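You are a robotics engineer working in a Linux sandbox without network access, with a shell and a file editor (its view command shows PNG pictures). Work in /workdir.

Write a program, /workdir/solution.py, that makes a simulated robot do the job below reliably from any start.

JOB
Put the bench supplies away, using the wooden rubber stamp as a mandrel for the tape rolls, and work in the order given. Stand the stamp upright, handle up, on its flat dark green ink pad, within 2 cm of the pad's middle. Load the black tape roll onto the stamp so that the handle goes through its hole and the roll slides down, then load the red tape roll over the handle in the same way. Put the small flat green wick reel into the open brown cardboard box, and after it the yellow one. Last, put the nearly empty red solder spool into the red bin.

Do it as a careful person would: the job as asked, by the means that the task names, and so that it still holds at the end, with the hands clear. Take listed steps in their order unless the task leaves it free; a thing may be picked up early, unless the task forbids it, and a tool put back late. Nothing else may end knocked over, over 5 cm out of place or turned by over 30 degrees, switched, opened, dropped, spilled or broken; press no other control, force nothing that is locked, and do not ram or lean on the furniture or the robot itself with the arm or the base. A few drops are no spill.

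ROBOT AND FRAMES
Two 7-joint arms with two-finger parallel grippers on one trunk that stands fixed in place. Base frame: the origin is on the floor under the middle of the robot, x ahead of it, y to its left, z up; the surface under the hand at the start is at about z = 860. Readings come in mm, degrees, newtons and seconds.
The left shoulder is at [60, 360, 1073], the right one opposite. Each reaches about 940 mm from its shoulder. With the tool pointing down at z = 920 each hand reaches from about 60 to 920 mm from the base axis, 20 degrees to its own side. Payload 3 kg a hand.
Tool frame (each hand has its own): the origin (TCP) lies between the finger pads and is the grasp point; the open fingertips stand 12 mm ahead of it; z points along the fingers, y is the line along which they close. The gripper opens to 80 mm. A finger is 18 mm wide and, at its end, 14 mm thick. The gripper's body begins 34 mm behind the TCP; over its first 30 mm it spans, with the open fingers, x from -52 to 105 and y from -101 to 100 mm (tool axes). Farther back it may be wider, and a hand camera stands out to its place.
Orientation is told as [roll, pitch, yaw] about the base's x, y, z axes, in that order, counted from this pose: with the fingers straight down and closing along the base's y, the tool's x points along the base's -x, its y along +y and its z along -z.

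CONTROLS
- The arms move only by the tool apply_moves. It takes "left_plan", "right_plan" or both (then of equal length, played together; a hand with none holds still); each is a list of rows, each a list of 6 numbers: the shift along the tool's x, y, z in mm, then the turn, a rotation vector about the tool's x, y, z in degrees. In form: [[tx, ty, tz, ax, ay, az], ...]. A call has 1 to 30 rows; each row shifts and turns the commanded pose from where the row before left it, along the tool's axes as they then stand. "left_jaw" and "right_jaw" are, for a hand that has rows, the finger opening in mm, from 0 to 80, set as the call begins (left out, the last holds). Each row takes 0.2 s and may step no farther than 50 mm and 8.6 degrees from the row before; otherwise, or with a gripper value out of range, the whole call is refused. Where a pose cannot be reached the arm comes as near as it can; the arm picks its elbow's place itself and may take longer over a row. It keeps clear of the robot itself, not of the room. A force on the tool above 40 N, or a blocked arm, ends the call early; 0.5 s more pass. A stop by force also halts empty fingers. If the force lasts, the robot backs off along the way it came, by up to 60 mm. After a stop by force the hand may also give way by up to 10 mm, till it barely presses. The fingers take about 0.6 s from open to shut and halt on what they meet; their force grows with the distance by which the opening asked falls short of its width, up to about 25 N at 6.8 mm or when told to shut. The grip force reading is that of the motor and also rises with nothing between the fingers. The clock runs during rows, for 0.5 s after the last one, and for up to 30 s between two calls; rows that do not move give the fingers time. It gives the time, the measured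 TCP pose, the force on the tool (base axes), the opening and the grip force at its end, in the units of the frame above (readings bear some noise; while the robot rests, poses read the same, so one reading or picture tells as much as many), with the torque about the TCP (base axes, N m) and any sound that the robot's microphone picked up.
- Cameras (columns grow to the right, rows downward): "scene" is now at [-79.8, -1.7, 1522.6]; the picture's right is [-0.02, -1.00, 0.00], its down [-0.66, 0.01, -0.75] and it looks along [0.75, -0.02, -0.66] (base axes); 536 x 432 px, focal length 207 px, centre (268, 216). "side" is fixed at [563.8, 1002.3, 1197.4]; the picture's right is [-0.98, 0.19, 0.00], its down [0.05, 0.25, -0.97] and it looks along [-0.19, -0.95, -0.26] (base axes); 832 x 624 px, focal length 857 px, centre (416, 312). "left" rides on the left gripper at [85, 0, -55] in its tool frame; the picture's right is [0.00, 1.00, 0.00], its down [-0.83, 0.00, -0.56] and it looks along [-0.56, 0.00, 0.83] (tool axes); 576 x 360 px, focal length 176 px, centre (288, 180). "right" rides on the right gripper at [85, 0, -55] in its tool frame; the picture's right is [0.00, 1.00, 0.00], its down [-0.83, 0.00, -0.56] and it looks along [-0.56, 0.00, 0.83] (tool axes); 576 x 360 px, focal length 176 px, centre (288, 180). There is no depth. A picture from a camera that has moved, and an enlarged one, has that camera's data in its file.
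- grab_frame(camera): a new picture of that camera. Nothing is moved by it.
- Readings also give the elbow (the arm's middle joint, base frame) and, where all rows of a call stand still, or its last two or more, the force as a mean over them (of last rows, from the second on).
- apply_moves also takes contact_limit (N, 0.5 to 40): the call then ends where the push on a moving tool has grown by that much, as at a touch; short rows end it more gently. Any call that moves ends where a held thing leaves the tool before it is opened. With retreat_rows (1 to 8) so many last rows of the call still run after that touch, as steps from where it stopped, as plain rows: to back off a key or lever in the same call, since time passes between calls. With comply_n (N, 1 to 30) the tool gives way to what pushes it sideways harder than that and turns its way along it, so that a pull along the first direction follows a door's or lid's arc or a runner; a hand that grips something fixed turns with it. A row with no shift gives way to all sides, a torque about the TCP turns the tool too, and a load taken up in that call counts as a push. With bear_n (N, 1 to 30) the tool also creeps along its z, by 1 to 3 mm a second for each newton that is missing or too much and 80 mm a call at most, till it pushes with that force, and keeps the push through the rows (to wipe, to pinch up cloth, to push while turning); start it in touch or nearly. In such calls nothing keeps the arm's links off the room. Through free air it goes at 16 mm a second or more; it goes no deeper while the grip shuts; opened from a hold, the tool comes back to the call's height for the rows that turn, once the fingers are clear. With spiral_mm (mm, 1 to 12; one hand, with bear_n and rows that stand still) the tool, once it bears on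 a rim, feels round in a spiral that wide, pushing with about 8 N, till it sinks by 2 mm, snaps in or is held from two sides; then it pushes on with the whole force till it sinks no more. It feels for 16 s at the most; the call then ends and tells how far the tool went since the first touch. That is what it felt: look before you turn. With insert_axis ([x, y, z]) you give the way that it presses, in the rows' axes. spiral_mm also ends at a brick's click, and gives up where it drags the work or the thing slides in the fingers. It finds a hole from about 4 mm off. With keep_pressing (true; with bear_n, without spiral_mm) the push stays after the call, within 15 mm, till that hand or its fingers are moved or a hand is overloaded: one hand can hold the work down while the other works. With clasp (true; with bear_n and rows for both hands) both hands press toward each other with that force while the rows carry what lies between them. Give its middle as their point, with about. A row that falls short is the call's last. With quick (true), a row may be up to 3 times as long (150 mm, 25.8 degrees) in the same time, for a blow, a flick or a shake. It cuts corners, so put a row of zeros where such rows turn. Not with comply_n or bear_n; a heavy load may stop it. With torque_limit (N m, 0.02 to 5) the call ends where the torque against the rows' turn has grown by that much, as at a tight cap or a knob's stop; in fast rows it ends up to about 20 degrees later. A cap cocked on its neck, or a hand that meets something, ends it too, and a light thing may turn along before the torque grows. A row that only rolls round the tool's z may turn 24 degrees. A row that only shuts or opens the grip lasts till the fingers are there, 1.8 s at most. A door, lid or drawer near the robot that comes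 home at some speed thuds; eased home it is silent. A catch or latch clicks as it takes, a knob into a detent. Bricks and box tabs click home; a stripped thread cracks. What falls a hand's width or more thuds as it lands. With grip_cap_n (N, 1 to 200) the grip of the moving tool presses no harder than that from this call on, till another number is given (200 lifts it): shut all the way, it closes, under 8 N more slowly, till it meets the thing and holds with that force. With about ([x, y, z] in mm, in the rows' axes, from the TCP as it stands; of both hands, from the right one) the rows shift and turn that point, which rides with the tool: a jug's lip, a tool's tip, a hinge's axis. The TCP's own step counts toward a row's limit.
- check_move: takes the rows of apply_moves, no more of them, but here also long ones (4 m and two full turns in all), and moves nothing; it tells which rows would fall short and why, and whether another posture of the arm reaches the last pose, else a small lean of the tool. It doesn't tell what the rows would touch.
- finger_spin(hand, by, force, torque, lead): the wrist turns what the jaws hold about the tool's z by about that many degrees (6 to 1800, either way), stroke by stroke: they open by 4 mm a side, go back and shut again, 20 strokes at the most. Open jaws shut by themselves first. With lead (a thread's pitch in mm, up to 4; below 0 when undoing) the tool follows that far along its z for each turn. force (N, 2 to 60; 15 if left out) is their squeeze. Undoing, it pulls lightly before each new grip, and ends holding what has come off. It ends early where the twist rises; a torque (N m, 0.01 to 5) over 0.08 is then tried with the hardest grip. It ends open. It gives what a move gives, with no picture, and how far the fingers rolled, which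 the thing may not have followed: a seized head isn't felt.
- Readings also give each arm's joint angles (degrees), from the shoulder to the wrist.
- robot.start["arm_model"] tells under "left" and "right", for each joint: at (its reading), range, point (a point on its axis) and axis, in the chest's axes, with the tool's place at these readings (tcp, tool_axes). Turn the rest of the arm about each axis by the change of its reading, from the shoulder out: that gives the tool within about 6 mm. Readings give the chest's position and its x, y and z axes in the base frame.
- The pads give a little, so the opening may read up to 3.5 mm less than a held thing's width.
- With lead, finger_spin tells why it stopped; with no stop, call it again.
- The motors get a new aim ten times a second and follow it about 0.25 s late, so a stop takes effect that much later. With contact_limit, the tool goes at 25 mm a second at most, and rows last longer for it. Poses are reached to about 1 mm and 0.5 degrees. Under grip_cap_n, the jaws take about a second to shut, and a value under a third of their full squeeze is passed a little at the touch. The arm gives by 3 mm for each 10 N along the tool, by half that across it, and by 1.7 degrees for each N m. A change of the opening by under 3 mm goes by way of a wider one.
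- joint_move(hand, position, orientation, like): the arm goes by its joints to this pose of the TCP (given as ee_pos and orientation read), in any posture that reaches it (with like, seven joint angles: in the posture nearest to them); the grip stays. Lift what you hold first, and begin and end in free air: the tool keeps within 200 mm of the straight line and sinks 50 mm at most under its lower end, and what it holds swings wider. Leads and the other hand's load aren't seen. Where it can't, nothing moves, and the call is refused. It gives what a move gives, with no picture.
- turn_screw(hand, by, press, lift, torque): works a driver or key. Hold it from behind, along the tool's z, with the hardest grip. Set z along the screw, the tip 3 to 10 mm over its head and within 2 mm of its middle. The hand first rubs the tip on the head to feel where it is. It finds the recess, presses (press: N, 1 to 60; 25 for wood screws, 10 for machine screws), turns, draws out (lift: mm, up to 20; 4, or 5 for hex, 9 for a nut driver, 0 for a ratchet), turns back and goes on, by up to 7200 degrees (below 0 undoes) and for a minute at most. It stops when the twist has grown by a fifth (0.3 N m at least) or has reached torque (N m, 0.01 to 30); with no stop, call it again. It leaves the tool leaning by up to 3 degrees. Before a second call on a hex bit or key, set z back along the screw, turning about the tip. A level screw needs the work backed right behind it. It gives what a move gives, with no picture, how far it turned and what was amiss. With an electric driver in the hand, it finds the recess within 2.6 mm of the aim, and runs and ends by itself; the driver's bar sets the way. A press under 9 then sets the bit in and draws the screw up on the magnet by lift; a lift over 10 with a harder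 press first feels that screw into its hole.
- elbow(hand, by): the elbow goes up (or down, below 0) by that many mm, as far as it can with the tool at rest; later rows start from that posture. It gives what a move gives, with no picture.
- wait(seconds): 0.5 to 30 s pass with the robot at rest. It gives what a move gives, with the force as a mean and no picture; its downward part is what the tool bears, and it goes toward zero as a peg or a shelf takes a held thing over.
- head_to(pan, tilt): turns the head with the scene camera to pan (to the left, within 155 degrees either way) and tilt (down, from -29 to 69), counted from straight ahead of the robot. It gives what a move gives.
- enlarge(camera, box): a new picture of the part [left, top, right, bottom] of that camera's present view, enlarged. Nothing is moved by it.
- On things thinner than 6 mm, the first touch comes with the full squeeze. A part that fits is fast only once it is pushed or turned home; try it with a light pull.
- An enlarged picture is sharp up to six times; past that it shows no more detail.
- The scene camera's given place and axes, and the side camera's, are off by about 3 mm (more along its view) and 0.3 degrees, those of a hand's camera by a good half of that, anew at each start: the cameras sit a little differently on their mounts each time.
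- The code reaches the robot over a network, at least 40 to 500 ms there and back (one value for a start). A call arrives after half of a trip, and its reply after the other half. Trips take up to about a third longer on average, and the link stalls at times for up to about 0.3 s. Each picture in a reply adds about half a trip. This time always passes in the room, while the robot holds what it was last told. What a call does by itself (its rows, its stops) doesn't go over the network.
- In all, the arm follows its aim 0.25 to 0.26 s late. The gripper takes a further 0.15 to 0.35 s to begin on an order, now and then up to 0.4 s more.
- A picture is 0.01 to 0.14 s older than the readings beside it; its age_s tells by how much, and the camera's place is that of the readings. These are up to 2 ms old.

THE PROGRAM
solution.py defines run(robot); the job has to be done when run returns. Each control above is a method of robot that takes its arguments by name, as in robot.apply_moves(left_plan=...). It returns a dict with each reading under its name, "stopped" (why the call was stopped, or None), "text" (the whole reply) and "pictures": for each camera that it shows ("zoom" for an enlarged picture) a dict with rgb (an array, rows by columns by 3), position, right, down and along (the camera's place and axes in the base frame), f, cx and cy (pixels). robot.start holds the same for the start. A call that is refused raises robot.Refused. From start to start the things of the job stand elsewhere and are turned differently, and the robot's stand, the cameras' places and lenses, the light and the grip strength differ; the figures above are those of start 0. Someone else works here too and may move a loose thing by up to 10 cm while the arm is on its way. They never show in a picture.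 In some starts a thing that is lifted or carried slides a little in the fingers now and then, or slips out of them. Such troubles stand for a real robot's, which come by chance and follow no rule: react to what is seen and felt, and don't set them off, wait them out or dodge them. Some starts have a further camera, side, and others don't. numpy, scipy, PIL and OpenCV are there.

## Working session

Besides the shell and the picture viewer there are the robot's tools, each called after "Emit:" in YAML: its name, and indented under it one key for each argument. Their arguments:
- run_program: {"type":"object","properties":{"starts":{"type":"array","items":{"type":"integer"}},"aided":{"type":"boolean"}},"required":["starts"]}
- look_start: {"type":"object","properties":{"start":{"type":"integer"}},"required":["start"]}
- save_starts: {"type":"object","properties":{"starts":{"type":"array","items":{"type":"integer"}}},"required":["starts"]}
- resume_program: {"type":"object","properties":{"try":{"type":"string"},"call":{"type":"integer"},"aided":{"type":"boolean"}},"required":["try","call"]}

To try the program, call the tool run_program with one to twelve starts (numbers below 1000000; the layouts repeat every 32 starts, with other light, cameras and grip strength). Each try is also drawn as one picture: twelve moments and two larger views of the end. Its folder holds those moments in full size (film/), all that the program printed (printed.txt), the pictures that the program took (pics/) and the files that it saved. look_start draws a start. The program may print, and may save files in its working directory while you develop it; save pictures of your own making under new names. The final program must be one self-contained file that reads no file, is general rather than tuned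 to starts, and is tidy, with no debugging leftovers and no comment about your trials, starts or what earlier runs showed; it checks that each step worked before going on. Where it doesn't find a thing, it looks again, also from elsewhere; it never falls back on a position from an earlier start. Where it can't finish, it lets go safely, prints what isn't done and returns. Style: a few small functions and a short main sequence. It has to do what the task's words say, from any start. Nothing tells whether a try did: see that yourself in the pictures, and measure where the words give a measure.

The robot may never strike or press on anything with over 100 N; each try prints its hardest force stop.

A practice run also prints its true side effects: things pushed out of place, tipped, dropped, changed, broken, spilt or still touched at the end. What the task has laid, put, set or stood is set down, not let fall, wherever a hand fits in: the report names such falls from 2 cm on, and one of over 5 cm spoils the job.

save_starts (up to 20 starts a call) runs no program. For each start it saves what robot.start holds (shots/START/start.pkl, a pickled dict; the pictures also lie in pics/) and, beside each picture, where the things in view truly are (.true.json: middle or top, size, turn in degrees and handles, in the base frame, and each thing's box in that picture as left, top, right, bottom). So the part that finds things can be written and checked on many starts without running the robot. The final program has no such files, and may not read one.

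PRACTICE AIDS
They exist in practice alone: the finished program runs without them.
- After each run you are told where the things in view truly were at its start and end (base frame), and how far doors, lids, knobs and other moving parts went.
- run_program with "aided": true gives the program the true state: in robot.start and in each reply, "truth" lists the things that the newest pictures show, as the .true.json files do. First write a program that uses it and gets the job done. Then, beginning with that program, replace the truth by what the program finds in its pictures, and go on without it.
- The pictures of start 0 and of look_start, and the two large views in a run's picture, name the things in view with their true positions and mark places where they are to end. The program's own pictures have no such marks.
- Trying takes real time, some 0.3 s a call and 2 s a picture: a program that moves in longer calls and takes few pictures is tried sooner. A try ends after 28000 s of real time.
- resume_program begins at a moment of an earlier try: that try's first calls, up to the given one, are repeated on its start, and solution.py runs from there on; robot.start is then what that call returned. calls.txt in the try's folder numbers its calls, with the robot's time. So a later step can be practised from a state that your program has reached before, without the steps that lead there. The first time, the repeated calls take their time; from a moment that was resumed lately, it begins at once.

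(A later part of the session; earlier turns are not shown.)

```bash
cd /workdir/dev; cat parts/a_shapes.py parts/b_vision.py
```

```text
"""Put the bench supplies away: stamp on its pad, tapes on the stamp, reels in the box, spool in the bin.

Things are found by fitting their shapes to the colours in the hand cameras' pictures.
Lengths are in mm and angles in degrees, in the base frame. A pose is [x, y, z, roll, pitch, yaw],
of a hand's grasp point or of a thing's middle.
"""
import itertools
from collections import namedtuple

import cv2
import numpy as np
from scipy.spatial import ConvexHull
from scipy.spatial.transform import Rotation

BENCH = 860.0
CARRY = 950.0
HOVER = 1000.0

# What goes where, how high over the bench that bears it, and how far off its middle it may be.
Step = namedtuple("Step", "thing target height slack")
STEPS = [Step("stamp", "pad", 10.5, 14), Step("black tape", "stamp", 23, 14), Step("red tape", "stamp", 23, 14),
         Step("green reel", "box", 4, 45), Step("yellow reel", "box", 4, 45), Step("spool", "bin", 4, 30)]

# The grasp point over the thing's foot, its width there, the fingers' opening and force, the hand's greatest lean.
Grip = namedtuple("Grip", "height width opening force lean")
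GRIPS = {"stamp": Grip(27.8, 11, 50, 12, 14), "lying stamp": Grip(47, 25, 50, 200, 66),
         "black tape": Grip(17, 61, 80, 200, 66), "red tape": Grip(17, 61, 80, 200, 66),
         "green reel": Grip(14, 45, 64, 200, 66), "yellow reel": Grip(14, 45, 64, 200, 66),
         "spool": Grip(42, 61, 80, 200, 66)}


# ---------------------------------------------------------------- shapes

def drum(*rings, y=0.0):
    """Corner points of a round convex body, from (radius, height) rings."""
    a = np.linspace(0, 2 * np.pi, 28, endpoint=False)
    return np.vstack([np.c_[r * np.cos(a), y + r * np.sin(a), np.full_like(a, z)] for r, z in rings])


def block(xs, ys, zs):
    return np.array(list(itertools.product(xs, ys, zs)), float)


def tape(colour):
    return [(colour, drum((31, 0), (31, 19))), ("core", drum((20.3, 19))), ("core", drum((20.3, 0)))]


def reel(colour):
    return [(colour, drum((21.5, 0), (23, 2), (23, 7), (21.5, 9))), ("label", drum((16, 9)))]


def flange(outer, inner):
    return [("red", drum((31, outer), (31, inner))), ("label", drum((22, outer))),
            ("red", drum((6, outer + (outer - inner) / 20)))]


def tray(colour, x, y, z):
    walls = [block((s * x, s * (x - 3)), (-y, y), (0, z)) for s in (1, -1)]
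    walls += [block((-x, x), (s * y, s * (y - 3)), (0, z)) for s in (1, -1)]
    return [(colour, part) for part in [block((-x, x), (-y, y), (0, 3))] + walls]


def finger_pad(side):
    return "black", np.vstack([block((-9, 9), (side * 40.5, side * 49), (17.5,)),
                               block((-6, 6), (side * 40, side * 49.3), (0,))])


# Each shape is a list of convex parts with their colours, the first in the colour that is looked for.
SHAPES = {
    "fingers": [finger_pad(1), finger_pad(-1)],
    "panel": [("red", drum((19, 81), (19, 90), (13, 92.5))), ("red", drum((12, 59), (12, 62), (2, 80), y=65))],
    "bin": tray("red", 55, 40, 35),
    "box": tray("wood", 60, 42.5, 40),
    "spool": flange(42, 40) + flange(0, 2) + [("any", drum((18, 2), (18, 40)))],
    "red tape": tape("red"),
    "black tape": tape("black"),
    "pad": [("green", block((-27.6, 27.6), (-18.6, 18.6), (8, 10.5)))],
    "green reel": reel("green"),
    "yellow reel": reel("yellow"),
    "stamp": [("wood", block((-20, 20), (-8.8, 8.8), (12,))), ("any", block((-20, 20), (-8.8, 8.8), (3, 12))),
              ("wood", drum((5.1, 12), (5.1, 33))), ("wood", drum((5.1, 33), (12.5, 47), (10.7, 60)))],
}
HALF = {name: max(part[:, 2].max() for _, part in parts) / 2 for name, parts in SHAPES.items()}
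THINGS = [name for name in SHAPES if name != "fingers"]
TRAYS = ("bin", "box")
OBLONG = TRAYS + ("pad", "stamp")

# The fixed equipment and the free bench before it, counted from under the panel's emergency stop.
EQUIPMENT = [block((-55, 55), (-110, 320), (0, 52)),      # control panel
             block((-16, 16), (45, 305), (0, 80)),        # its switches
             block((-22, 22), (-22, 22), (0, 93)),        # emergency stop
             block((25, 160), (355, 1400), (0, 95)),      # conveyor
             block((-35, 25), (775, 910), (0, 90)),       # air cylinders and hoses
             block((-90, -40), (1215, 1265), (0, 900))]   # post
FREE_BENCH = np.array([[-345, -20], [-110, 1200]])


def axes(pose):
    return Rotation.from_euler("xyz", pose[..., 3:], degrees=True).as_matrix()


def pose_of(point, matrix):
    roll, yaw = np.arctan2(matrix[2, 1], matrix[2, 2]), np.arctan2(matrix[1, 0], matrix[0, 0])
    return np.r_[point, np.degrees([roll, np.arcsin(np.clip(-matrix[2, 0], -1, 1)), yaw])]


def nudged(pose, change):
    """A pose after a shift and a turn (a rotation vector), both in base axes."""
    if not change[3:].any():
        return pose + change
    return pose_of(pose[:3] + change[:3], Rotation.from_rotvec(change[3:], degrees=True).as_matrix() @ axes(pose))


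def levelled(pose):
    return np.r_[pose[:3], 180 * np.round(pose[3:5] / 180), pose[5]]


def at_height(pose, z):
    return np.r_[pose[:2], z, pose[3:]]


def apart(a, b):
    return float(np.hypot(*(a[:2] - b[:2])))


def posed(name, pose):
    """The parts of a shape in the base frame."""
    turn = axes(pose)
    return [(colour, (part - [0, 0, HALF[name]]) @ turn.T + pose[:3]) for colour, part in SHAPES[name]]


def corners(name, pose):
    return np.vstack([part for _, part in posed(name, pose)])


def top(name, pose):
    return corners(name, pose)[:, 2].max()


def bottom(name, pose):
    return min(corners(name, pose)[:, 2].min(), pose[2] - HALF[name] * axes(pose)[2, 2])


def resting(name, pose, z=BENCH):
    """The pose raised or lowered until the thing rests at that height."""
    return at_height(pose, pose[2] + z - bottom(name, pose))


def upward(name, pose):
    """The axis of a thing; the round ones may be either way up."""
    axis = axes(pose)[:, 2]
    return -axis if axis[2] < 0 and name not in OBLONG else axis


def tilt(name, pose):
    return np.degrees(np.arccos(np.clip(upward(name, pose)[2], -1, 1)))


def beside(points, part):
    """How far points lie outside a part, seen from above (below 0: over it)."""
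    edges = ConvexHull(part[:, :2], qhull_options="QJ").equations
    return (points[..., :2] @ edges[:, :2].T + edges[:, 2]).max(-1)


def clearance(points, parts):
    """For each set of points, the least room to the parts when it comes straight down."""
    room = np.full(points.shape[:-2], 50.0)
    for part in parts:
        if beside(points[..., 0, :], part).min() < 300:
            room = np.minimum(room, np.maximum(beside(points, part), points[..., 2] - part[:, 2].max()).min(-1))
    return room


# ---------------------------------------------------------------- seeing

BACK, OWN, MARK, UNKNOWN = range(4)
PATCH = 200
GOOD = 0.58
SLIDES = np.eye(6)[:2]
SPIN, TIPS = 2 * np.eye(6)[5], 2 * np.eye(6)[3:5]


def ramp(value, low, high):
    return np.clip((value - low) / (high - low), 0, 1)


def colour_maps(rgb):
    """How far each pixel has each colour (0 to 1), with the bench's grey taken as white."""
    rgb = np.float32(rgb)
    grey = rgb[(rgb.min(2) > 0.7 * rgb.max(2)) & (rgb.max(2) > 70) & (rgb.max(2) < 250)]
    white = np.percentile(grey, 60, axis=0) if len(grey) > 500 else np.full(3, 180)
    hue, sat, value = cv2.split(cv2.cvtColor(rgb / np.float32(white), cv2.COLOR_RGB2HSV))

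    def tint(middle, width, full):
        off = np.abs((hue - middle + 180) % 360 - 180)
        return ramp(off, width + 3, width - 3) * ramp(sat, 0.3 * full, 0.7 * full)

    return {"red": tint(-2, 17, 0.6), "wood": tint(27, 11, 0.5), "yellow": tint(53, 13, 0.6),
            "green": tint(135, 40, 0.3) * ramp(value, 0.1, 0.2), "core": tint(38, 16, 0.4),
            "black": ramp(value, 0.6, 0.45) * ramp(sat, 0.2, 0.1)}


def fill(canvas, pixels, label):
    fixed = np.int32(np.clip(pixels - 0.5, -3e4, 3e4) * 16)
    cv2.fillConvexPoly(canvas, cv2.convexHull(fixed), label, shift=4)


def sample(image, pixels):
    return cv2.remap(image, np.float32(pixels - 0.5), None, cv2.INTER_LINEAR)


class View:
    """One picture, sorted into colours, with its camera."""

    def __init__(self, picture):
        self.eye = np.array(picture["position"], float)
        self.axes = np.array([picture["right"], picture["down"], picture["along"]], float)
        self.focal, self.centre = picture["f"], np.array([picture["cx"], picture["cy"]])
        self.colours = colour_maps(picture["rgb"])
        self.open = np.ones(picture["rgb"].shape[:2], np.uint8)

    def project(self, points):
        local = (points - self.eye) @ self.axes.T
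        return self.centre + self.focal * local[..., :2] / np.maximum(local[..., 2:], 1)

    def ways(self, pose):
        """Pose changes that move a thing across, down and deeper into the picture."""
        ray = (pose[:3] - self.eye) / np.linalg.norm(pose[:3] - self.eye)
        return [np.r_[way, 0, 0, 0] for way in (self.axes[0], np.cross(ray, self.axes[0]), 2 * ray)]


class Match:
    """Compares one shape with a patch of a view, among the parts of the other things."""

    def __init__(self, view, name, pose, others, margin):
        self.view, self.name, self.colour = view, name, SHAPES[name][0][0]
        pixels = view.project(corners(name, pose))
        per_mm = view.focal / max((pose[:3] - view.eye) @ view.axes[2], 30)
        size = np.ptp(pixels, axis=0).max() + 2 * margin * per_mm
        self.corner, self.scale = (pixels.min(0) + pixels.max(0) - size) / 2, PATCH / size
        self.halo = 2 * int(6 * per_mm * self.scale) + 3
        grid = self.corner + (np.dstack(np.mgrid[:PATCH, :PATCH][::-1]) + 0.5) / self.scale
        self.seen, self.open = sample(view.colours[self.colour], grid), sample(view.open, grid) > 0
        core = sample(view.colours["core"], grid) if "tape" in name else 0
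        self.costs = np.stack([self.seen, 1 - self.seen, self.seen - core, np.full_like(self.seen, 0.3)]) * self.open
        self.cells = np.arange(PATCH * PATCH)
        self.backdrop = []
        for colour, part in others:
            alike = colour == self.colour or (colour, self.colour) == ("core", "wood")
            outline = self.outline(part)
            if (outline.max(0) > 0).all() and (outline.min(0) < PATCH).all():
                self.backdrop.append((part[:, 2].max(), outline, UNKNOWN if alike else BACK))

    def outline(self, part):
        return (self.view.project(part) - self.corner) * self.scale

    def draw(self, pose, alone=False):
        """What each pixel of the patch should show: near parts cover far ones, and high things low ones."""
        labels, parts = {self.colour: OWN, "any": UNKNOWN}, posed(self.name, pose)
        if self.name not in TRAYS:
            parts.sort(key=lambda item: -np.linalg.norm(item[1].mean(0) - self.view.eye))
        heights = itertools.accumulate((part[:, 2].max() for _, part in parts), max)
        layers = [(z, self.outline(part), labels.get(colour, MARK)) for z, (colour, part) in zip(heights, parts)]
        canvas = np.zeros((PATCH, PATCH), np.uint8)
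        for _, outline, label in sorted(layers + ([] if alone else self.backdrop), key=lambda layer: layer[0]):
            fill(canvas, outline, label)
        return canvas

    def cost(self, pose):
        return self.costs.take(self.draw(pose).ravel().astype(int) * PATCH * PATCH + self.cells).sum()

    def refine(self, pose, ways, steps):
        """Walks downhill along the given pose changes, in ever shorter steps."""
        least = self.cost(pose)
        for step in steps:
            for _ in range(10):
                before = least
                for way in ways:
                    for trial in (nudged(pose, step * way), nudged(pose, -step * way)):
                        cost = self.cost(trial)
                        if cost < least:
                            pose, least = trial, cost
                            break
                if least == before:
                    break
        return pose

    def quality(self, pose):
        """Near 1 where the colour fills the shape, but neither its labels nor its surroundings."""
        labels, whole = self.draw(pose), self.draw(pose, alone=True)
        own, marks = (labels == OWN) & self.open, (labels == MARK) & self.open
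        if own.sum() < max(0.25 * (whole == OWN).sum(), 50):
            return 0.0
        halo = (cv2.dilate(whole, np.ones((self.halo, self.halo))) > 0) & (labels == BACK) & self.open
        stray = np.array([self.seen[region].mean() for region in (marks, halo) if region.sum() > 20])
        if self.colour == "black":
            stray = np.maximum(stray - 0.15, 0)  # the bench's slots and shadows are dark too
        return float(self.seen[own].mean() * np.prod(1 - stray))


def fit(view, name, starts, others, free=False):
    """The best pose near the given ones, with its quality. Only a free fit changes height and tilt."""
    pose = starts[0]
    ways = [*view.ways(pose), *TIPS] if free else list(SLIDES)
    if name in OBLONG or free:
        ways.append(SPIN)
    match = Match(view, name, pose, others, margin=25)
    pose = min((match.refine(start, ways, (8, 4)) for start in starts), key=match.cost)
    match = Match(view, name, pose, others, margin=12)
    pose = match.refine(pose, ways, (2, 1, 0.5, 0.25))
    return pose, match.quality(pose) if BENCH - 12 < pose[2] < BENCH + 110 else 0.0


def stances(name, x, y, free):
    """The ways in which a thing may rest on the bench at a place; if free, also toppled."""
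    turns = [(0, yaw) for yaw in ((0, 45, 90, 135) if name in OBLONG else (0,))]
    if free:
        turns += [(88, yaw) for yaw in range(0, 360, 45)] + ([(180, 0)] if "reel" in name else [])
    return [resting(name, np.array([x, y, 0, roll, 0, yaw])) for roll, yaw in turns]


def search(view, name, area, others, free=False):
    """The best pose anywhere in an area [[x0, x1], [y0, y1]] of the bench, with its quality."""
    colour, part = SHAPES[name][0]
    x, y = np.meshgrid(np.arange(*area[0], 4.0), np.arange(*area[1], 4.0), indexing="ij")
    unclaimed = view.open.copy()
    for other, points in others:
        if other in (colour, "core"):
            fill(unclaimed, view.project(points), 0)
    places = np.dstack([x, y, np.full_like(x, BENCH + 1.4 * HALF[name])])
    density = sample(view.colours[colour] * unclaimed, view.project(places))
    density = cv2.GaussianBlur(density, (0, 0), 1 + np.ptp(part[:, 1]) / 10)
    best = None, 0.0
    for _ in range(5):
        i, j = np.unravel_index(density.argmax(), density.shape)
        if density[i, j] < 0.08 or best[1] > 0.85:
            break
        pose, quality = fit(view, name, stances(name, x[i, j], y[i, j], free), others, free)
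        if quality > best[1] and all(beside(pose, points) > 0 for other, points in others if other == colour):
            best = pose, quality
        density[np.hypot(x - x[i, j], y - y[i, j]) < 55] = 0
    return best
```

```bash
cd /workdir/dev; cat parts/c_hand.py parts/d_cell.py
```

```text
# ---------------------------------------------------------------- the arms

def tool_axes(pose):
    return axes(pose) @ np.diag([-1.0, 1, -1])


def from_tool(points, poses):
    """Points of the tool frame in the base frame, for one hand pose or for many."""
    return points @ np.swapaxes(tool_axes(poses), -1, -2) + poses[..., None, :3]


def hand_outline(gap):
    """Convex parts of the gripper that its own camera sees, in the tool frame."""
    parts = [block((-21, 21), (-101, 101), (-33, -60))]
    for side in (1, -1):
        tip, root = side * (gap / 2 + np.array([-1, 15])), side * (gap / 2 + np.array([13, 41]))
        parts += [block((-11, 11), tip, (13, -7)),
                  np.vstack([block((-11, 11), tip, (-4,)), block((-15, 15), root, (-34,))])]
    return parts


def hand_underside(gap):
    """Points on all that the hand and wrist could touch with on their way down, in the tool frame."""
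    faces = [block(np.linspace(-20, 20, 7), np.linspace(-101, 101, 35), (-34,)),
             block(np.linspace(-54, -30, 5), np.linspace(-21, 21, 7), (-42,)),
             block(np.linspace(72, 107, 7), np.linspace(-13, 13, 5), (-46,)),
             drum((55, -100), (130, -207))]
    for z, out in ((12, 0), (12, 5), (12, 10), (12, 14), (4, 14), (-4, 14), (-10, 18.5), (-16, 23), (-21, 26.5)):
        faces.append(block(np.linspace(-9, 9, 4), (gap / 2 + out, -gap / 2 - out), (z,)))
    return np.vstack(faces)


def over_bench(pose):
    return from_tool(hand_underside(80), pose)[:, 2].min() > BENCH


class Arm:
    def __init__(self, robot, name):
        self.robot, self.name, self.side = robot, name, 1 if name == "left" else -1
        self.shoulder = np.array([60.0, 360 * self.side, 1073])
        self.mount_errors = []
        self.read(robot.start)

    def read(self, reply):
        self.pose = np.array([*reply[f"{self.name}_ee_pos"], *reply[f"{self.name}_orientation"]], float)
        middle = self.middle_yaw(self.pose)
        self.pose[5] = middle + (self.pose[5] - middle + 180) % 360 - 180
        self.gap = reply[f"{self.name}_finger_gap"]

    def middle_yaw(self, point):
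        """The yaw in the middle of the wrist's range."""
        x, y = point[:2] - self.shoulder[:2]
        return np.degrees(np.arctan2(y, x)) - 45 * self.side

    def yaws(self, point):
        return self.middle_yaw(point) + np.arange(-144, 145, 4)

    def reaches(self, pose):
        along = tool_axes(pose)[:, 2]
        flange = pose[:3] - 207 * along - self.shoulder
        wrist = np.hypot(np.linalg.norm(np.cross(flange, along)) - 88, flange @ along)
        return wrist < 708 and abs(pose[5] - self.middle_yaw(pose)) < 146 and self.side * pose[1] > -260

    def move(self, *goals, step=40, jaw=None, **options):
        """Goes straight through the goals; gives the reason if it was stopped."""
        path = [self.pose]
        for goal in goals:
            change = goal - path[-1]
            count = max(np.linalg.norm(change[:3]) / step, np.linalg.norm(change[3:]) / 7.5, 1)
            path += list(np.linspace(path[-1], goal, int(np.ceil(count)) + 1)[1:])
        rows = [[*tool_axes(a).T @ (b[:3] - a[:3]),
                 *Rotation.from_matrix(tool_axes(a).T @ tool_axes(b)).as_rotvec(degrees=True)]
                for a, b in zip(path, path[1:])]
        if jaw is not None:
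            options[f"{self.name}_jaw"] = float(jaw)
        for first in range(0, len(rows), 30):
            plan = {f"{self.name}_plan": np.array(rows[first:first + 30]).tolist()}
            reply = self.robot.apply_moves(**plan, **options)
            self.read(reply)
            if reply["stopped"]:
                return reply["stopped"]
        return None

    def settle(self, goal, within=1.0, **options):
        """Goes to the goal and corrects by the measured pose; true if it got there."""
        for _ in range(4):
            if self.move(goal, **options):
                return False
            if np.linalg.norm(self.pose[:3] - goal[:3]) < within:
                break
        return np.linalg.norm(self.pose[:3] - goal[:3]) < within + 2.5

    def jaws(self, opening, **options):
        return self.move(self.pose, self.pose, jaw=opening, **options)

    def travel(self, goal, jaw=None):
        """With an empty hand: up, and over to a goal that is high enough to be free."""
        if self.pose[2] < HOVER - 10:
            self.move(at_height(self.pose, HOVER), step=20)
        return self.settle(goal, within=3, jaw=jaw)

    def park(self):
        place = np.array([430.0, 480 * self.side, 1170, 0, 0, 0])
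        if np.linalg.norm(self.pose - place) > 20:
            self.travel(place, jaw=80)

    def look(self):
        """A view from the hand's camera. How that sits on its mount is measured on the open fingers."""
        view = View(self.robot.grab_frame(camera=self.name)["pictures"][self.name])
        if self.gap > 79 and len(self.mount_errors) < 7:
            expected = np.r_[from_tool(np.array([[0, 0, 12 - HALF["fingers"]]]), self.pose)[0], self.pose[3:]]
            match = Match(view, "fingers", expected, [], margin=10)
            seen = match.refine(expected, view.ways(expected), (2, 1, 0.5, 0.25, 0.12))
            if match.quality(seen) > 0.7:
                self.mount_errors.append(tool_axes(self.pose).T @ (seen - expected)[:3])
        if self.mount_errors:
            view.eye -= tool_axes(self.pose) @ np.median(self.mount_errors, axis=0)
        for part in hand_outline(self.gap):
            fill(view.open, view.project(from_tool(part, self.pose)), 0)
        return view


class Hold:
    """How a thing sits in a hand, centred and squared by the fingers."""

    def __init__(self, name, grip, thing, hand):
        self.name, self.grip = name, grip
        to_tool = tool_axes(hand).T
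        self.offset = to_tool @ (thing[:3] - hand[:3]) * [1, 0, 1]
        x, _, z = to_tool @ upward(name, thing)
        self.pitch = np.degrees(np.arctan2(x, -z))  # of the hand, when the thing is upright
        upright = tool_axes(np.array([0, 0, 0, 0, self.pitch, 0]))
        self.turn = upright.T @ axes(levelled(pose_of(np.zeros(3), upright @ to_tool @ axes(thing))))

    def thing(self, hand):
        return pose_of(hand[:3] + tool_axes(hand) @ self.offset, tool_axes(hand) @ self.turn)

    def hands(self, foot, yaws):
        """Hand poses that stand the thing on that point, as upright as the bench lets the hand hold it."""
        for pitch in np.linspace(self.pitch, 0, 25):
            thing = self.thing(np.array([0, 0, 0, 0, pitch, 0]))
            z = foot[2] - bottom(self.name, thing)
            if abs(pitch) < 22 or over_bench(np.array([0, 0, z, 0, pitch, 0])):
                break
        turns = zip(yaws, np.cos(np.radians(yaws)), np.sin(np.radians(yaws)))
        return [np.array([foot[0] - thing[0] * c, foot[1] - thing[0] * s, z, 0, pitch, yaw]) for yaw, c, s in turns]


# ---------------------------------------------------------------- what is known of the bench

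LOOKOUTS = [(x, y, z) for x, z in ((520, 1170), (620, 1100), (480, 1060)) for y in (-380, -120, 380, 120)]


class Cell:
    """The arms, where the things are, what rests on what, and what is held."""

    def __init__(self, robot):
        self.robot = robot
        self.arms = [Arm(robot, "left"), Arm(robot, "right")]
        self.poses = {}
        self.support = {}
        self.hold = None
        self.missing = set(THINGS)  # to be looked for
        self.unsure = set()         # may lie in any way

    def riders(self, name):
        """The things that were put on or into this one, and those on them."""
        direct = [thing for thing, base in self.support.items() if base == name]
        return direct + [rider for thing in direct for rider in self.riders(thing)]

    def parts(self, *but):
        return [part for name, pose in self.poses.items() if name not in but for part in posed(name, pose)]

    def obstacles(self, *but):
        corner = np.r_[self.poses["panel"][:2], BENCH]
        return [part for _, part in self.parts("panel", *but)] + [part + corner for part in EQUIPMENT]

    def obstacles_at(self, name, foot):
        """What the hand has to mind when it holds a thing with its foot there."""
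        mandrel = ["stamp"] if apart(self.poses["stamp"], foot) < 14 else []
        return [part for part in self.obstacles(name, *mandrel) if part[:, 2].max() > foot[2] + 3]

    def area(self):
        return FREE_BENCH + self.poses["panel"][:2, None]

    def lose(self, name):
        self.support.pop(name, None)
        self.missing.add(name)
        if name in GRIPS:
            self.unsure.add(name)

    def notice(self, view, name, anywhere=True):
        """Takes a thing's pose from a view; true if it shows there."""
        old, riders, free = self.poses.get(name), self.riders(name), name in self.unsure
        pose, quality = (None, 0) if old is None else fit(view, name, [old], self.parts(name), free)
        if quality < (0.8 if free else GOOD) and anywhere and name not in self.support:
            area = np.array([[550, 1000], [-900, -300]]) if name == "panel" else self.area()
            found = search(view, name, area, self.parts(name, *riders), free)
            pose, quality = max((pose, quality), found, key=lambda result: result[1])
        if quality < GOOD:
            return False
        self.poses[name] = pose
        self.missing.discard(name)
        if riders and apart(pose, old) > 8:
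            for rider in riders:
                self.poses[rider] = self.poses[rider] + np.r_[(pose - old)[:2], 0, 0, 0, 0]
        return True

    def notice_held(self, view, arm):
        """Measures how the held thing sits in the fingers; true if it shows there."""
        name, pose = self.hold.name, self.hold.thing(arm.pose)
        x, y, _ = tool_axes(arm.pose).T
        deeper = view.ways(pose)[2][:3]
        ways = [np.r_[way, 0, 0, 0] for way in (np.cross(deeper / 2, y), deeper)] + [np.r_[0, 0, 0, 2 * y]]
        match = Match(view, name, pose, self.parts(name), margin=20)
        self.poses[name] = pose = match.refine(pose, [] if name == "stamp" else ways, (4, 2, 1, 0.5, 0.25))
        if match.quality(pose) < GOOD:
            return False
        self.hold = Hold(name, self.hold.grip, pose, arm.pose)
        return True

    def observe(self, arm):
        """A view, with the held thing and the loose things nearby measured in it; none if the held one isn't seen."""
        view = arm.look()
        if self.hold and not self.notice_held(view, arm):
            return None
        for name in set(THINGS[1:]) - set(self.support) - self.unsure - {self.hold and self.hold.name}:
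            if apart(self.poses[name], view.eye + 60 * view.axes[2]) < 200:
                self.notice(view, name, anywhere=False)
        return view

    def watch(self, arm, name):
        """Looks until a thing shows twice running at the same place; true if it does."""
        for _ in range(10):
            before = self.poses[name]
            view = self.observe(arm)
            if view is None:
                return False
            if not self.notice(view, name):
                self.lose(name)
                return False
            if apart(before, self.poses[name]) < 2.5:
                return True
        return False

    def stays(self, view, name, place):
        """True if a thing, or one that rests on it, still shows at its place."""
        for thing in [name] + self.riders(name):
            pose, quality = fit(view, thing, [self.poses[thing]], self.parts(thing))
            if quality > GOOD and apart(pose, place if thing == name else self.poses[thing]) < 6:
                return True
        return False

    def survey(self):
        """Looks for the missing things: near their last places, then all over the bench; true once all have shown."""
        last = [self.poses[name] for name in THINGS if name in self.missing and name in self.poses]
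        for x, y, z in [(min(pose[0], 700) + 20, pose[1], 1030) for pose in last] + LOOKOUTS:
            if not self.missing:
                break
            arm = self.take(self.arms[int(y < 0)])
            arm.travel(np.array([x, y, z, 0, 0, 0.0]), jaw=80)
            view = arm.look()
            for name in THINGS:
                if name in self.missing and (name == "panel" or "panel" in self.poses):
                    self.notice(view, name)
        return not self.missing

    def take(self, arm):
        """Makes room for one arm by parking the other."""
        self.arms[arm is self.arms[0]].park()
        return arm
```

```bash
cd /workdir/dev; cat parts/e_job.py parts/z_debug.py
```

```text
# ---------------------------------------------------------------- planning

Plan = namedtuple("Plan", "merit grip grasp room")


def foot_of(cell, name):
    return np.r_[cell.poses[name][:2], bottom(name, cell.poses[name])]


def goal_of(cell, step):
    """Where the step's thing is to have its foot: in the target's middle, on top of what is there already."""
    tops = [top(name, cell.poses[name]) for name in cell.riders(step.target) if name != step.thing]
    return np.r_[cell.poses[step.target][:2], max(tops + [BENCH + step.height])]


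def placed(cell, step):
    """True if the step's thing, as last seen, is where the step wants it."""
    pose, target = cell.poses[step.thing], cell.poses[step.target]
    over = bottom(step.thing, pose) - goal_of(cell, step)[2]
    if step.target in TRAYS:
        return beside(pose, posed(step.target, target)[0][1]) < -5 and over < 15
    return apart(pose, target) < step.slack and tilt(step.thing, pose) < 15 and abs(over) < 7


def roomiest(arm, poses, gap, obstacles):
    """Of some hand poses, the one in reach that has the most room, and that room."""
    poses = np.array([pose for pose in poses if arm.reaches(pose) and arm.reaches(at_height(pose, HOVER))])
    if not len(poses):
        return None, -100.0
    room = clearance(from_tool(hand_underside(gap), poses), obstacles)
    best = np.argmax(np.minimum(room, 12) + 0.02 * room - 0.01 * np.abs(poses[:, 5]))
    return poses[best], room[best]


def plan_release(cell, arm, hold, foot):
    return roomiest(arm, hold.hands(foot, arm.yaws(foot)), hold.grip.width + 8, cell.obstacles_at(hold.name, foot))


def plan_delivery(cell, arm, hold, step):
    """The hand pose at the step's goal and its room. A thing held at a steep angle has to be gripped anew."""
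    return plan_release(cell, arm, hold, goal_of(cell, step)) if abs(hold.pitch) < 25 else (None, -100.0)


def grasps(arm, name, pose, grip, pitch):
    """Hand poses of that pitch that close across the thing's axis."""
    axis = upward(name, pose)
    point = pose[:3] + (grip.height - HALF[name]) * axis
    point[2] = max(point[2], BENCH + 14) + abs(pitch) / 10
    poses = [np.r_[point, 0, pitch, yaw] for yaw in arm.yaws(point)]
    along = -axis @ tool_axes(np.array(poses))
    fits = (np.abs(along[:, 1]) < 0.15) & (along[:, 2] > np.cos(np.radians(grip.lean)))
    return list(itertools.compress(poses, fits)) if over_bench(poses[0]) else []


def plan_grasp(cell, arm, step):
    """A grasp with room for the hand, if possible also at the goal; the hand leans only where it must."""
    name, pose = step.thing, cell.poses[step.thing]
    usual = GRIPS["lying stamp" if name == "stamp" and tilt(name, pose) > 20 else name]
    obstacles, best = cell.obstacles_at(name, foot_of(cell, name)), Plan(-1000, usual, None, -100.0)
    for grip in (usual, usual._replace(opening=usual.width + (28 if name == "stamp" else 9))):
        for pitch in (0, -10, 10, -20, 20, -30, 30, -45, 45):
            grasp, room = roomiest(arm, grasps(arm, name, pose, grip, pitch), grip.opening, obstacles)
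            if grasp is None:
                continue
            hold = Hold(name, grip, pose, grasp)
            room_there = plan_delivery(cell, arm, hold, step)[1]
            askew = abs(hold.pitch - hold.hands(np.array([0, 0, BENCH]), [0])[0][4])
            merit = 3 * min(room, 4) + min(room, 10) + np.clip(room_there, -4, 10) - abs(hold.pitch) / 4 - askew / 2
            best = max(best, Plan(merit, grip, grasp, room), key=lambda plan: plan.merit)
            if room > 10 and room_there > 4:
                return best
        if best.room > 2:
            break
    return best


def choose_arm(cell, step):
    def merit(arm):
        stretch = max(apart(arm.shoulder, cell.poses[name]) for name in (step.thing, step.target))
        return plan_grasp(cell, arm, step).merit - stretch / 40

    return max(cell.arms, key=merit)


def free_spots(cell, arm, near):
    """Clear places on the bench for the held thing, first those close to the given point."""
    (x0, x1), (y0, y1) = cell.area()
    spots = block(np.arange(x0 + 60, x1, 20), np.arange(y0, y1, 20), (BENCH,))
    spots = spots[[apart(spot, arm.shoulder) < 750 and arm.side * spot[1] > -200 for spot in spots]]
    room = np.min([beside(spots, part) for part in cell.obstacles(cell.hold.name)], axis=0)
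    return spots[np.argsort(0.1 * np.hypot(*(spots - near[:3]).T[:2]) - np.minimum(room, 75))[:30]]


def vantage(arm, pose):
    """A hand pose from which the camera sees the place under the given one past the held thing."""
    for turn in sorted(range(-120, 121, 20), key=abs):
        yaw = pose[5] + turn
        shifted = pose + [50 * np.cos(np.radians(yaw)), 50 * np.sin(np.radians(yaw)), 0, 0, 0, turn]
        if arm.reaches(at_height(shifted, HOVER)):
            return shifted
    return pose


# ---------------------------------------------------------------- handling

def approach(cell, arm, name, grasp):
    """Comes down on a thing by stages, checking at each that it is still there; true once the fingers are round it."""
    for final in (False, True):
        before = cell.poses[name]
        if not final:
            arrived = arm.settle(at_height(grasp, top(name, before) + 25))
        else:
            arrived = arm.settle(grasp, step=5, contact_limit=6) or arm.pose[2] < grasp[2] + 3
        if not arrived or not cell.watch(arm, name) or apart(before, cell.poses[name]) > 5:
            return False
        grasp = grasp + np.r_[(cell.poses[name] - before)[:3], 0, 0, 0]
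        grasp[2] = max(grasp[2], BENCH + 14 + abs(grasp[4]) / 10)
    return True


def pick(cell, arm, step):
    """Looks at the step's thing from above, plans the grasp and takes it; true once it is gripped."""
    name, plan = step.thing, plan_grasp(cell, arm, step)
    if plan.grasp is None or not arm.travel(at_height(plan.grasp, HOVER), jaw=80) or not cell.watch(arm, name):
        return False
    _, grip, grasp, room = plan_grasp(cell, arm, step)
    if room < 1 or not arm.travel(at_height(grasp, HOVER), jaw=grip.opening) or not approach(cell, arm, name, grasp):
        return False
    if arm.jaws(0, grip_cap_n=grip.force) or abs(arm.gap - grip.width) > 5:
        arm.jaws(grip.opening)
        cell.lose(name)
        return False
    cell.hold = Hold(name, grip, cell.poses[name], arm.pose)
    return True


def slipped(cell, arm):
    return arm.gap < cell.hold.grip.width - 6


def carry(cell, arm, goal):
    """Takes the held thing to over the goal, clear of the things on the way; true if it gets there."""
    name = cell.hold.name
    load = (corners(name, cell.hold.thing(arm.pose)) - arm.pose[:3]) @ tool_axes(arm.pose)
    outline = np.vstack([hand_underside(arm.gap), load])
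    route = from_tool(outline, np.linspace(at_height(arm.pose, 0), at_height(goal, 0), 40)).reshape(-1, 3)
    height = max(goal[2], BENCH + 20 - route[:, 2].min())
    for part in cell.obstacles(name)[:-1]:
        height = max(height, part[:, 2].max() + 12 - route[beside(route, part) < 15, 2].min(initial=np.inf))
    if height > arm.pose[2] + 3 and arm.move(at_height(arm.pose, height), step=15):
        return False
    return arm.settle(at_height(goal, height), within=2, step=30)


def let_go(cell, arm):
    """Opens the fingers. If the stamp goes along with one of them, it is gripped and let go again."""
    name, grip = cell.hold.name, cell.hold.grip
    cell.hold = None
    arm.jaws(grip.opening if name == "stamp" else grip.width + 8)
    for _ in range(8 if name == "stamp" and grip.width < 20 else 0):
        if cell.notice(arm.look(), name, anywhere=False) and apart(cell.poses[name], arm.pose) < 10:
            break
        arm.jaws(0, grip_cap_n=6)
        arm.jaws(grip.opening)


def set_down(cell, arm, foot, depth=12):
    """Lowers the held thing on to that point until it touches, and lets go; true if it did."""
    name, start = cell.hold.name, arm.pose[2]
    goal = cell.hold.hands(foot, [arm.pose[5]])[0]
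    if not arm.settle(at_height(goal, start), within=0.8):
        return False
    if arm.settle(at_height(goal, min(goal[2] + 7, start)), step=4, contact_limit=3):
        arm.move(at_height(goal, goal[2] - depth), step=1, contact_limit=2)
    if slipped(cell, arm):
        return False
    if arm.pose[2] > goal[2] + 6:
        arm.move(at_height(arm.pose, start), step=10)
        return False
    pose = cell.hold.thing(arm.pose)
    floor = bottom(name, pose) if bottom(name, pose) < foot[2] - 5 else foot[2]
    cell.poses[name] = resting(name, levelled(pose), floor)
    cell.unsure.discard(name)
    let_go(cell, arm)
    return True


def deliver(cell, arm, step):
    """Brings the held thing over its target, as that is now seen, and sets it down; true if it did."""
    if placed(cell, step) and abs(cell.hold.pitch) < 25:
        goal = cell.hold.hands(goal_of(cell, step), [arm.pose[5]])[0]
        arm.move(at_height(arm.pose, max(arm.pose[2], goal[2]) + 4), step=4)
        return set_down(cell, arm, goal_of(cell, step))
    for tries_left in reversed(range(4)):
        release, room = plan_delivery(cell, arm, cell.hold, step)
        if room < 1:
            return False
        height = max(CARRY, top(step.target, cell.poses[step.target]) + 32)
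        if not carry(cell, arm, at_height(vantage(arm, release), height)) or not cell.watch(arm, step.target):
            return False
        if step.target == "stamp" and not placed(cell, STEPS[0]):
            cell.lose("stamp")
            return False
        target, foot = cell.poses[step.target], goal_of(cell, step)
        release, room = plan_delivery(cell, arm, cell.hold, step)
        if room < 1 or not carry(cell, arm, at_height(release, arm.pose[2])):
            return False
        view = cell.observe(arm)
        ready = view is not None and (cell.stays(view, step.target, target) or not tries_left)
        if ready and set_down(cell, arm, foot, depth=foot[2] - BENCH - step.height + 12):
            return True
        if slipped(cell, arm):
            return False
    return False


def put_aside(cell, arm, near):
    """Frees the hand: sets the held thing down on the open bench, or notes that it has slipped out."""
    name = cell.hold.name
    for spot in free_spots(cell, arm, near):
        if slipped(cell, arm):
            break
        release, room = plan_release(cell, arm, cell.hold, spot)
        askew = room > 2 and abs(release[4] - cell.hold.pitch) > 3
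        if room > 2 and carry(cell, arm, release) and set_down(cell, arm, spot):
            if askew:
                cell.lose(name)
            return
    cell.poses[name] = resting(name, levelled(cell.hold.thing(arm.pose)))
    cell.lose(name)
    cell.hold = None
    arm.jaws(max(arm.gap + 8, 30))


def check(cell, arm, step):
    """Looks from above whether the thing rests where the step wants it, and if so counts the step as done."""
    arm.travel(at_height(arm.pose, HOVER))
    cell.support[step.thing] = step.target
    view = arm.look()
    seen = cell.notice(view, step.thing)
    cell.notice(view, step.target, anywhere=False)
    if not (seen and placed(cell, step)):
        cell.lose(step.thing)


def make_room(cell, step):
    """Puts aside the loose thing that is nearest to the step's own."""
    loose = [other for other in STEPS
             if other != step and (other.thing not in cell.support or other.thing in cell.riders(step.thing))]
    other = min(loose, key=lambda other: apart(cell.poses[other.thing], cell.poses[step.thing]), default=None)
    if other is not None:
        arm = cell.take(choose_arm(cell, other))
        if pick(cell, arm, other):
            cell.support.pop(other.thing, None)
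            put_aside(cell, arm, arm.pose)


def attempt(cell, step):
    """One try at a step."""
    arm = cell.take(choose_arm(cell, step))
    if pick(cell, arm, step):
        if deliver(cell, arm, step):
            check(cell, arm, step)
        else:
            put_aside(cell, arm, (cell.poses[step.thing] + cell.poses[step.target]) / 2)
    elif not cell.missing and all(plan_grasp(cell, arm, step).room < 1 for arm in cell.arms):
        if placed(cell, step):
            cell.support[step.thing] = step.target
        else:
            make_room(cell, step)


def open_steps(cell):
    return [step for step in STEPS if step.thing not in cell.support]


def run(robot):
    cell = Cell(robot)
    for _ in range(40):
        if not open_steps(cell) or not cell.survey():
            break
        attempt(cell, open_steps(cell)[0])
    for arm in cell.arms:
        arm.park()
    if cell.missing:
        print("Not found:", ", ".join(sorted(cell.missing)))
    for step in open_steps(cell):
        print(f"Not done: {step.thing} to {step.target}")


# ================================================================ development only
import pickle as _pk, time as _tm, traceback as _tb
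np.set_printoptions(linewidth=200, suppress=True)
_S = {"clock": 0, "truth": {}, "log": [], "cell": None, "depth": 0}
_FULL = {'bin': 'reject bin', 'box': 'shipping box', 'spool': 'nearly empty solder spool', 'red tape': 'insulating tape', 'black tape': 'insulating tape', 'pad': 'ink pad', 'green reel': 'desoldering wick reel', 'yellow reel': 'desoldering wick reel', 'stamp': 'rubber stamp'}


def _say(*a):
    print(f"{_S['clock']:6.1f} " + "  " * _S["depth"], *a)


def _err(name, pose):
    c = [t for t in _S["truth"] if t["name"] == _FULL.get(name)]
    if not c: return ""
    pts = np.vstack([p for _, p in posed(name, pose)])
    mid = from_mid = posed(name, pose)[0][1].mean(0) * 0 + pose[:3] + Rotation.from_euler("ZY", pose[4:], degrees=True).apply([0, 0, top(name, np.zeros(6)) / 2])
    t = min(c, key=lambda t: np.linalg.norm(mid - t["centre"]))
    return f"ERR {(mid - t['centre']).round(1)} truetilt {t.get('tilt')}"


class _Robot:
    def __init__(s, r): s.r, s.start = r, r.start
    def __getattr__(s, k):
        f = getattr(s.r, k)
        if k == "Refused": return f
        def g(**a):
            r = f(**a)
            _S["clock"] = r.get("clock", _S["clock"]); _S["reply"] = r
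            if r.get("pictures"): _S["truth"] = r.get("truth") or []; _S["pic"] = list(r["pictures"].values())[0]
            return r
        return g


def _wrap(owner, name, show, head=None):
    f = owner[name] if isinstance(owner, dict) else getattr(owner, name)
    def g(*a, **k):
        if head: _say(">", name, head(*a, **k)); _S["depth"] += 1
        try: r = f(*a, **k)
        finally:
            if head: _S["depth"] -= 1
        s = show(r, *a, **k)
        if s is not None: _say(name, s)
        return r
    if isinstance(owner, dict): owner[name] = g
    else: setattr(owner, name, g)


def _look(r, arm):
    c = _S["cell"]
    _S["log"].append(dict(clock=_S["clock"], hand=arm.name, pose=arm.pose.copy(), gap=arm.gap, eye=r.eye.copy(), truth=_S["truth"], poses=dict(c.poses), support=dict(c.support), held=c.hold and c.hold.name,
                          pic={k: v for k, v in _S["pic"].items() if k != "rgb"}, png=cv2.imencode(".png", _S["pic"]["rgb"])[1]))
    return f"#{len(_S['log']) - 1} {arm.name} mount {np.median(arm.mount_errors, axis=0).round(1) if arm.mount_errors else None} n={len(arm.mount_errors)}"


_Q = [0]
_wrap(Match, "quality", lambda r, *a: _Q.__setitem__(0, r))
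_wrap(globals(), "search", lambda r, v, n, *a: (_Q.__setitem__(0, r[1]), f"{n} q {r[1]:.2f}")[1])
_wrap(Arm, "move", lambda r, s, *g, **k: f"{s.name[0]} {g[-1].round(1)} err {(s.pose - g[-1]).round(1)} gap {s.gap} F {_S['reply'][s.name + '_wrist_force']} {k} " + ("STOP " + r[:80] if r else ""))
_wrap(Arm, "look", _look)
_wrap(Cell, "__init__", lambda r, s, *a: _S.__setitem__("cell", s))
_wrap(Cell, "notice", lambda r, s, v, n, **k: (f"{n} {r} q {_Q[0]:.2f} " + (f"{s.poses[n].round(1)} {_err(n, s.poses[n])}" if n in s.poses else "")) if k.get("anywhere", True) else None)
_wrap(Cell, "notice_held", lambda r, s, v, a: f"{s.hold.name} {r} q {_Q[0]:.2f} off {s.hold.offset.round(1)} pitch {s.hold.pitch:.1f} {_err(s.hold.name, s.poses[s.hold.name])}")
_wrap(globals(), "best_pose", lambda r, c, a, n, *x: f"{a.name[0]} {n.name} {None if r[0] is None else r[0].round(0)} room {r[1]:.1f}")
for _n in ("pick", "deliver", "put_aside", "in_place", "do_step", "set_down"):
    _wrap(globals(), _n, lambda r, *a, **k: f"RESULT {r} {[x for x in a if isinstance(x, (str, tuple))]}", lambda *a, **k: [x for x in a if isinstance(x, (str, tuple))])
_wrap(Cell, "survey", lambda r, *a: f"RESULT missing {r}", lambda s, w: w)
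_run = run


def run(robot):
    t = _tm.process_time()
    try:
        _run(_Robot(robot))
    except Exception:
        print("EXCEPTION", _tb.format_exc())
    _say("END cpu", round(_tm.process_time() - t))
    _pk.dump(_S["log"], open("log.pkl", "wb"))
    print("\n" * 3000)
```

```bash
cd /workdir/dev; for f in lib.py conv.py t_fit.py show.py events.py mont.py common.py t_plan.py; do echo "#### $f"; cat $f; done; ls /workdir; ls /workdir/runs 2>/dev/null | head -50
```

```text
#### lib.py
import glob
from mont import *
exec(''.join(open(f).read() for f in sorted(glob.glob('/workdir/dev/parts/[a-y]_*.py'))))
np.set_printoptions(linewidth=200,suppress=True)
FULL={'bin':'reject bin','box':'shipping box','spool':'nearly empty solder spool','red tape':'insulating tape','black tape':'insulating tape','pad':'ink pad','green reel':'desoldering wick reel','yellow reel':'desoldering wick reel','stamp':'rubber stamp'}
def tpose(t): return np.array([*t['centre'][:2],t['foot_top_z'][0],t['yaw'],0,0],float)
class Fake:
    def __init__(s,st): s.start=st
    def grab_frame(s,camera): return {'pictures':{camera:s.start['pictures'][camera]}}
def entry_view(e):
    p=dict(e['pic'],rgb=cv2.imdecode(e['png'],1)); v=View(p); v.eye=e['eye']; v.rgb=p['rgb']
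    for part in hand_outline(e['gap']): fill(v.open,v.project(from_tool(part,e['pose'])),0)
    return v
def overlay(v,things,k=1):
    im=cv2.resize(v.rgb,None,fx=k,fy=k,interpolation=cv2.INTER_CUBIC)
    for n,pose in things:
        for c,q in posed(n,pose):
            if (((q-v.eye)@v.axes[2])>20).all(): cv2.polylines(im,[cv2.convexHull(np.int32((v.project(q)*k-.5)*16))],True,(0,0,255),1,cv2.LINE_AA,4)
    return im
#### conv.py
from lib import *
def newpose(n,p):  # poses of the first logs: foot, spin, heading, tilt
    R=Rotation.from_euler("ZYZ",[p[4],p[5],p[3]-p[4]],degrees=True).as_matrix()
    return pose_of(p[:3]+R[:,2]*HALF[n],R)
def logs(pat):
    for d in sorted(glob.glob(f'../runs/{pat}')):
        L=pickle.load(open(d+'/log.pkl','rb'))
        if int(d.split('/')[-1][:3])<12:
            for e in L: e['poses']={n:newpose(n,p) for n,p in e['poses'].items()}
        yield d.split('/')[-1],L
def true_of(e,n,near):
    c=[t for t in e['truth'] if t['name']==FULL[n]]
    return min(c,key=lambda t:np.linalg.norm(near[:3]-t['centre'])) if c else None
#### t_fit.py
from conv import *
import collections,time
R=collections.defaultdict(list); t0=time.process_time()
for run,L in logs('010_*'):
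    for i,e in enumerate(L):
        v=None
        for n in ('black tape','red tape','green reel','yellow reel','spool','stamp'):
            if n not in e['poses']: continue
            p=e['poses'][n]
            if e['held']==n:
                t=true_of(e,n,e['pose'])
                if t is None or n=='stamp': continue
                v=v or entry_view(e)
                c=Cell.__new__(Cell); c.poses=dict(e['poses']); 
                a=Arm.__new__(Arm); a.pose=e['pose']
                c.hold=Hold(n,None,np.r_[np.array(t['centre'])+[1.5,1.5,1.5],0,0,0],e['pose'])
                ok=c.notice_held(v,a); d=tool_axes(e['pose']).T@(c.poses[n][:3]-t['centre'])
                R[n,'held'].append([*d,tilt(n,c.poses[n]),ok,0]); continue
            if n in e['support'] or apart(p,e['pose'])>12 or e['held']: continue
            t=true_of(e,n,p)
            if t is None or apart(p,np.array(t['centre']))>10: continue
            v=v or entry_view(e)
            others=[x for k,q in e['poses'].items() if k!=n for x in posed(k,q)]
            lvl='hover' if e['pose'][2]>990 else 'mid' if e['pose'][2]>top(n,p)+15 else 'low'
            for free in (False,True):
                q,qu=fit(v,n,[p+[2,-2,3*free,5*free,0,0]],others,free)
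                d=tool_axes(e['pose']*[1,1,1,0,0,1]).T@(q[:3]-t['centre'])
                R[n,lvl+('F' if free else '')].append([*d,tilt(n,q),qu,0])
for k in sorted(R):
    a=np.array(R[k],float); print(f'{k[0]:12s}{k[1]:7s} n{len(a):3d} mean',a[:,:4].mean(0).round(1),'maxabs',np.abs(a[:,:4]).max(0).round(1),'q min/med',a[:,4].min().round(2),np.median(a[:,4]).round(2))
print(time.process_time()-t0)
#### show.py
from lib import *
import sys
# show.py run:idx[,idx] ... ; overlay of believed poses after the look
ims=[]
for a in sys.argv[1:]:
    r,idx=a.split(':')
    L=pickle.load(open(f'../runs/{r}/log.pkl','rb'))
    for i in map(int,idx.split(',')):
        e=L[i]; v=entry_view(e); n=L[min(i+1,len(L)-1)]
        im=overlay(v,[(k,p) for k,p in n['poses'].items() if k!='panel'],k=1) if os.environ.get('O') else v.rgb.copy()
        im=cv2.resize(im[:, 108:468],None,fx=1.25,fy=1.25,interpolation=cv2.INTER_CUBIC)
        cv2.putText(im,f'{r[4:]} #{i}',(5,20),0,.6,(255,0,0),2)
        ims.append(im)
save('m1.png',grid(ims,min(4,len(ims))))
#### events.py
import sys,re,glob
for d in sorted(glob.glob(f'/workdir/runs/{sys.argv[1]}_start*'),key=lambda d:int(d.split('start')[1])):
    L=[l.rstrip() for l in open(d+'/printed.txt') if l.strip()]
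    print('==',d.split('/')[-1],L[-1].strip(),'looks',sum(' look #' in l for l in L))
    step=''
    for i,l in enumerate(L):
        m=re.search(r"> do_step.*thing='([^']*)'",l)
        if m: step=m[1]
        s=re.sub(r'\s+',' ',l)
        s=re.sub(r"\[Step\(thing='([^']*)'.*",r'\1',s)
        if 'RESULT False' in l or 'left the tool' in l or 'the held' in l or 'EXCEPTION' in l or 'Not ' in l or '> survey' in l and i or '> put_aside' in l or 'passed its' in l or ('notice' in l and ' False ' in l and step) or 'NOTE' in l:
            print('  ',step,'|',s[:170])
        elif 'notice ' in l and step:
            m=re.search(r'ERR \[(.*?)\]',l)
            if m and max(abs(float(x)) for x in m[1].split())>4.5: print('  ',step,'| BIGERR',s[:150])
        elif 'notice_held' in l:
            m=re.search(r'ERR \[(.*?)\]',l)
            if m and max(abs(float(x)) for x in m[1].split())>3.5: print('  ',step,'| BIGERR',s[:150])
#### mont.py
import sys, cv2, numpy as np
from common import *
def grid(ims,cols):
    h=max(i.shape[0] for i in ims); w=max(i.shape[1] for i in ims)
    rows=-(-len(ims)//cols)
    out=np.zeros((rows*h,cols*w,3),np.uint8)
    for k,i in enumerate(ims):
        out[k//cols*h:k//cols*h+i.shape[0],k%cols*w:k%cols*w+i.shape[1]]=i
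    return out
def save(name,im): cv2.imwrite('/workdir/dev/'+name,im[...,::-1])
#### common.py
import pickle, json, glob, os, numpy as np
def load(s):
    return pickle.load(open(f'/workdir/shots/{s}/start.pkl','rb'))
def truth(s):
    out={}
    for f in glob.glob(f'/workdir/shots/{s}/pics/*.true.json'):
        for t in json.load(open(f))['things']:
            out[(t['name'],tuple(t['centre']))]=t
    return list(out.values())
import cv2
def pic(path):
    j=json.load(open(path+'.json'))
    p={k:(np.array(v) if isinstance(v,list) else v) for k,v in j.items()}
    p['rgb']=cv2.imread(path+'.png')[...,::-1].copy(); return p
def ray(p,u,v): return p['along']+p['right']*(u-p['cx'])/p['f']+p['down']*(v-p['cy'])/p['f']
def hit(p,u,v,axis,val):
    d=ray(p,u,v); return p['position']+d*(val-p['position'][axis])/d[axis]
def proj(p,P):
    d=np.asarray(P,float)-p['position']; z=d@p['along']
    return np.stack([p['cx']+p['f']*(d@p['right'])/z,p['cy']+p['f']*(d@p['down'])/z],-1)
def ortho(p,x0,x1,y0,y1,z=860,s=1.):
    X,Y=np.meshgrid(np.arange(x1,x0,-s),np.arange(y1,y0,-s),indexing='ij')
    uv=proj(p,np.stack([X,Y,np.full_like(X,z)],-1)).astype(np.float32)
    return cv2.remap(p['rgb'],uv[...,0]-.5,uv[...,1]-.5,cv2.INTER_LINEAR)
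def Bof(s): return np.array([x for x in truth(s) if x['name']=='belt switch'][0]['centre'][:2]+[860.])
#### t_plan.py
from lib import *
import time
worlds={}
for s in (7,8,9,13,18,19):
    st=load(s); T=truth(s); B=Bof(s); c=Cell(Fake(st)); line=''
    views=[a.look() for a in c.arms[::-1]]
    for v in views:
        for n in THINGS:
            if n not in c.poses and (n=='panel' or 'panel' in c.poses): c.notice(v,n)
    for n in THINGS:
        C=[B[:2]+[0,-285]] if n=='panel' else [t['centre'][:2] for t in T if t['name']==FULL[n]]
        line+=f" {n[:5]}:{min(apart(c.poses[n],np.array(x)) for x in C):.0f}" if n in c.poses else f' {n}:NONE'
    print(s,line,[len(a.mount_errors) for a in c.arms])
    if len(c.poses)<10: continue
    worlds[s]=dict(c.poses)
    line='     ';t0=time.time()
    for step in STEPS:
        arm=choose_arm(c,step); _,g,room=plan_grasp(c,arm,step); h=Hold(step.thing,c.poses[step.thing],g); foot=goal_of(c,step)
        r,room2=plan_release(c,arm,h,foot)
        line+=f" | {arm.name[0]} p{g[4]:.0f} y{g[5]:.0f} {room:.0f} -> "+(f"y{r[5]:.0f} {room2:.0f}" if r is not None else 'NONE')
        c.poses[step.thing]=np.r_[foot,0,0,0]
    print(line,round(time.time()-t0,1))
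#,open('worlds.pkl','wb'))
dev
pics
runs
shots
solution.py
start0
003_start0
004_start0
005_start1
005_start2
005_start3
005_start4
005_start5
005_start6
006_start0
006_start5
006_start9
007_start0
007_start19
007_start2
007_start9
008_start0
008_start9
009_start0
010_start1
010_start10
010_start19
010_start3
010_start4
010_start5
010_start6
010_start7
010_start8
010_start9
011_start0
```

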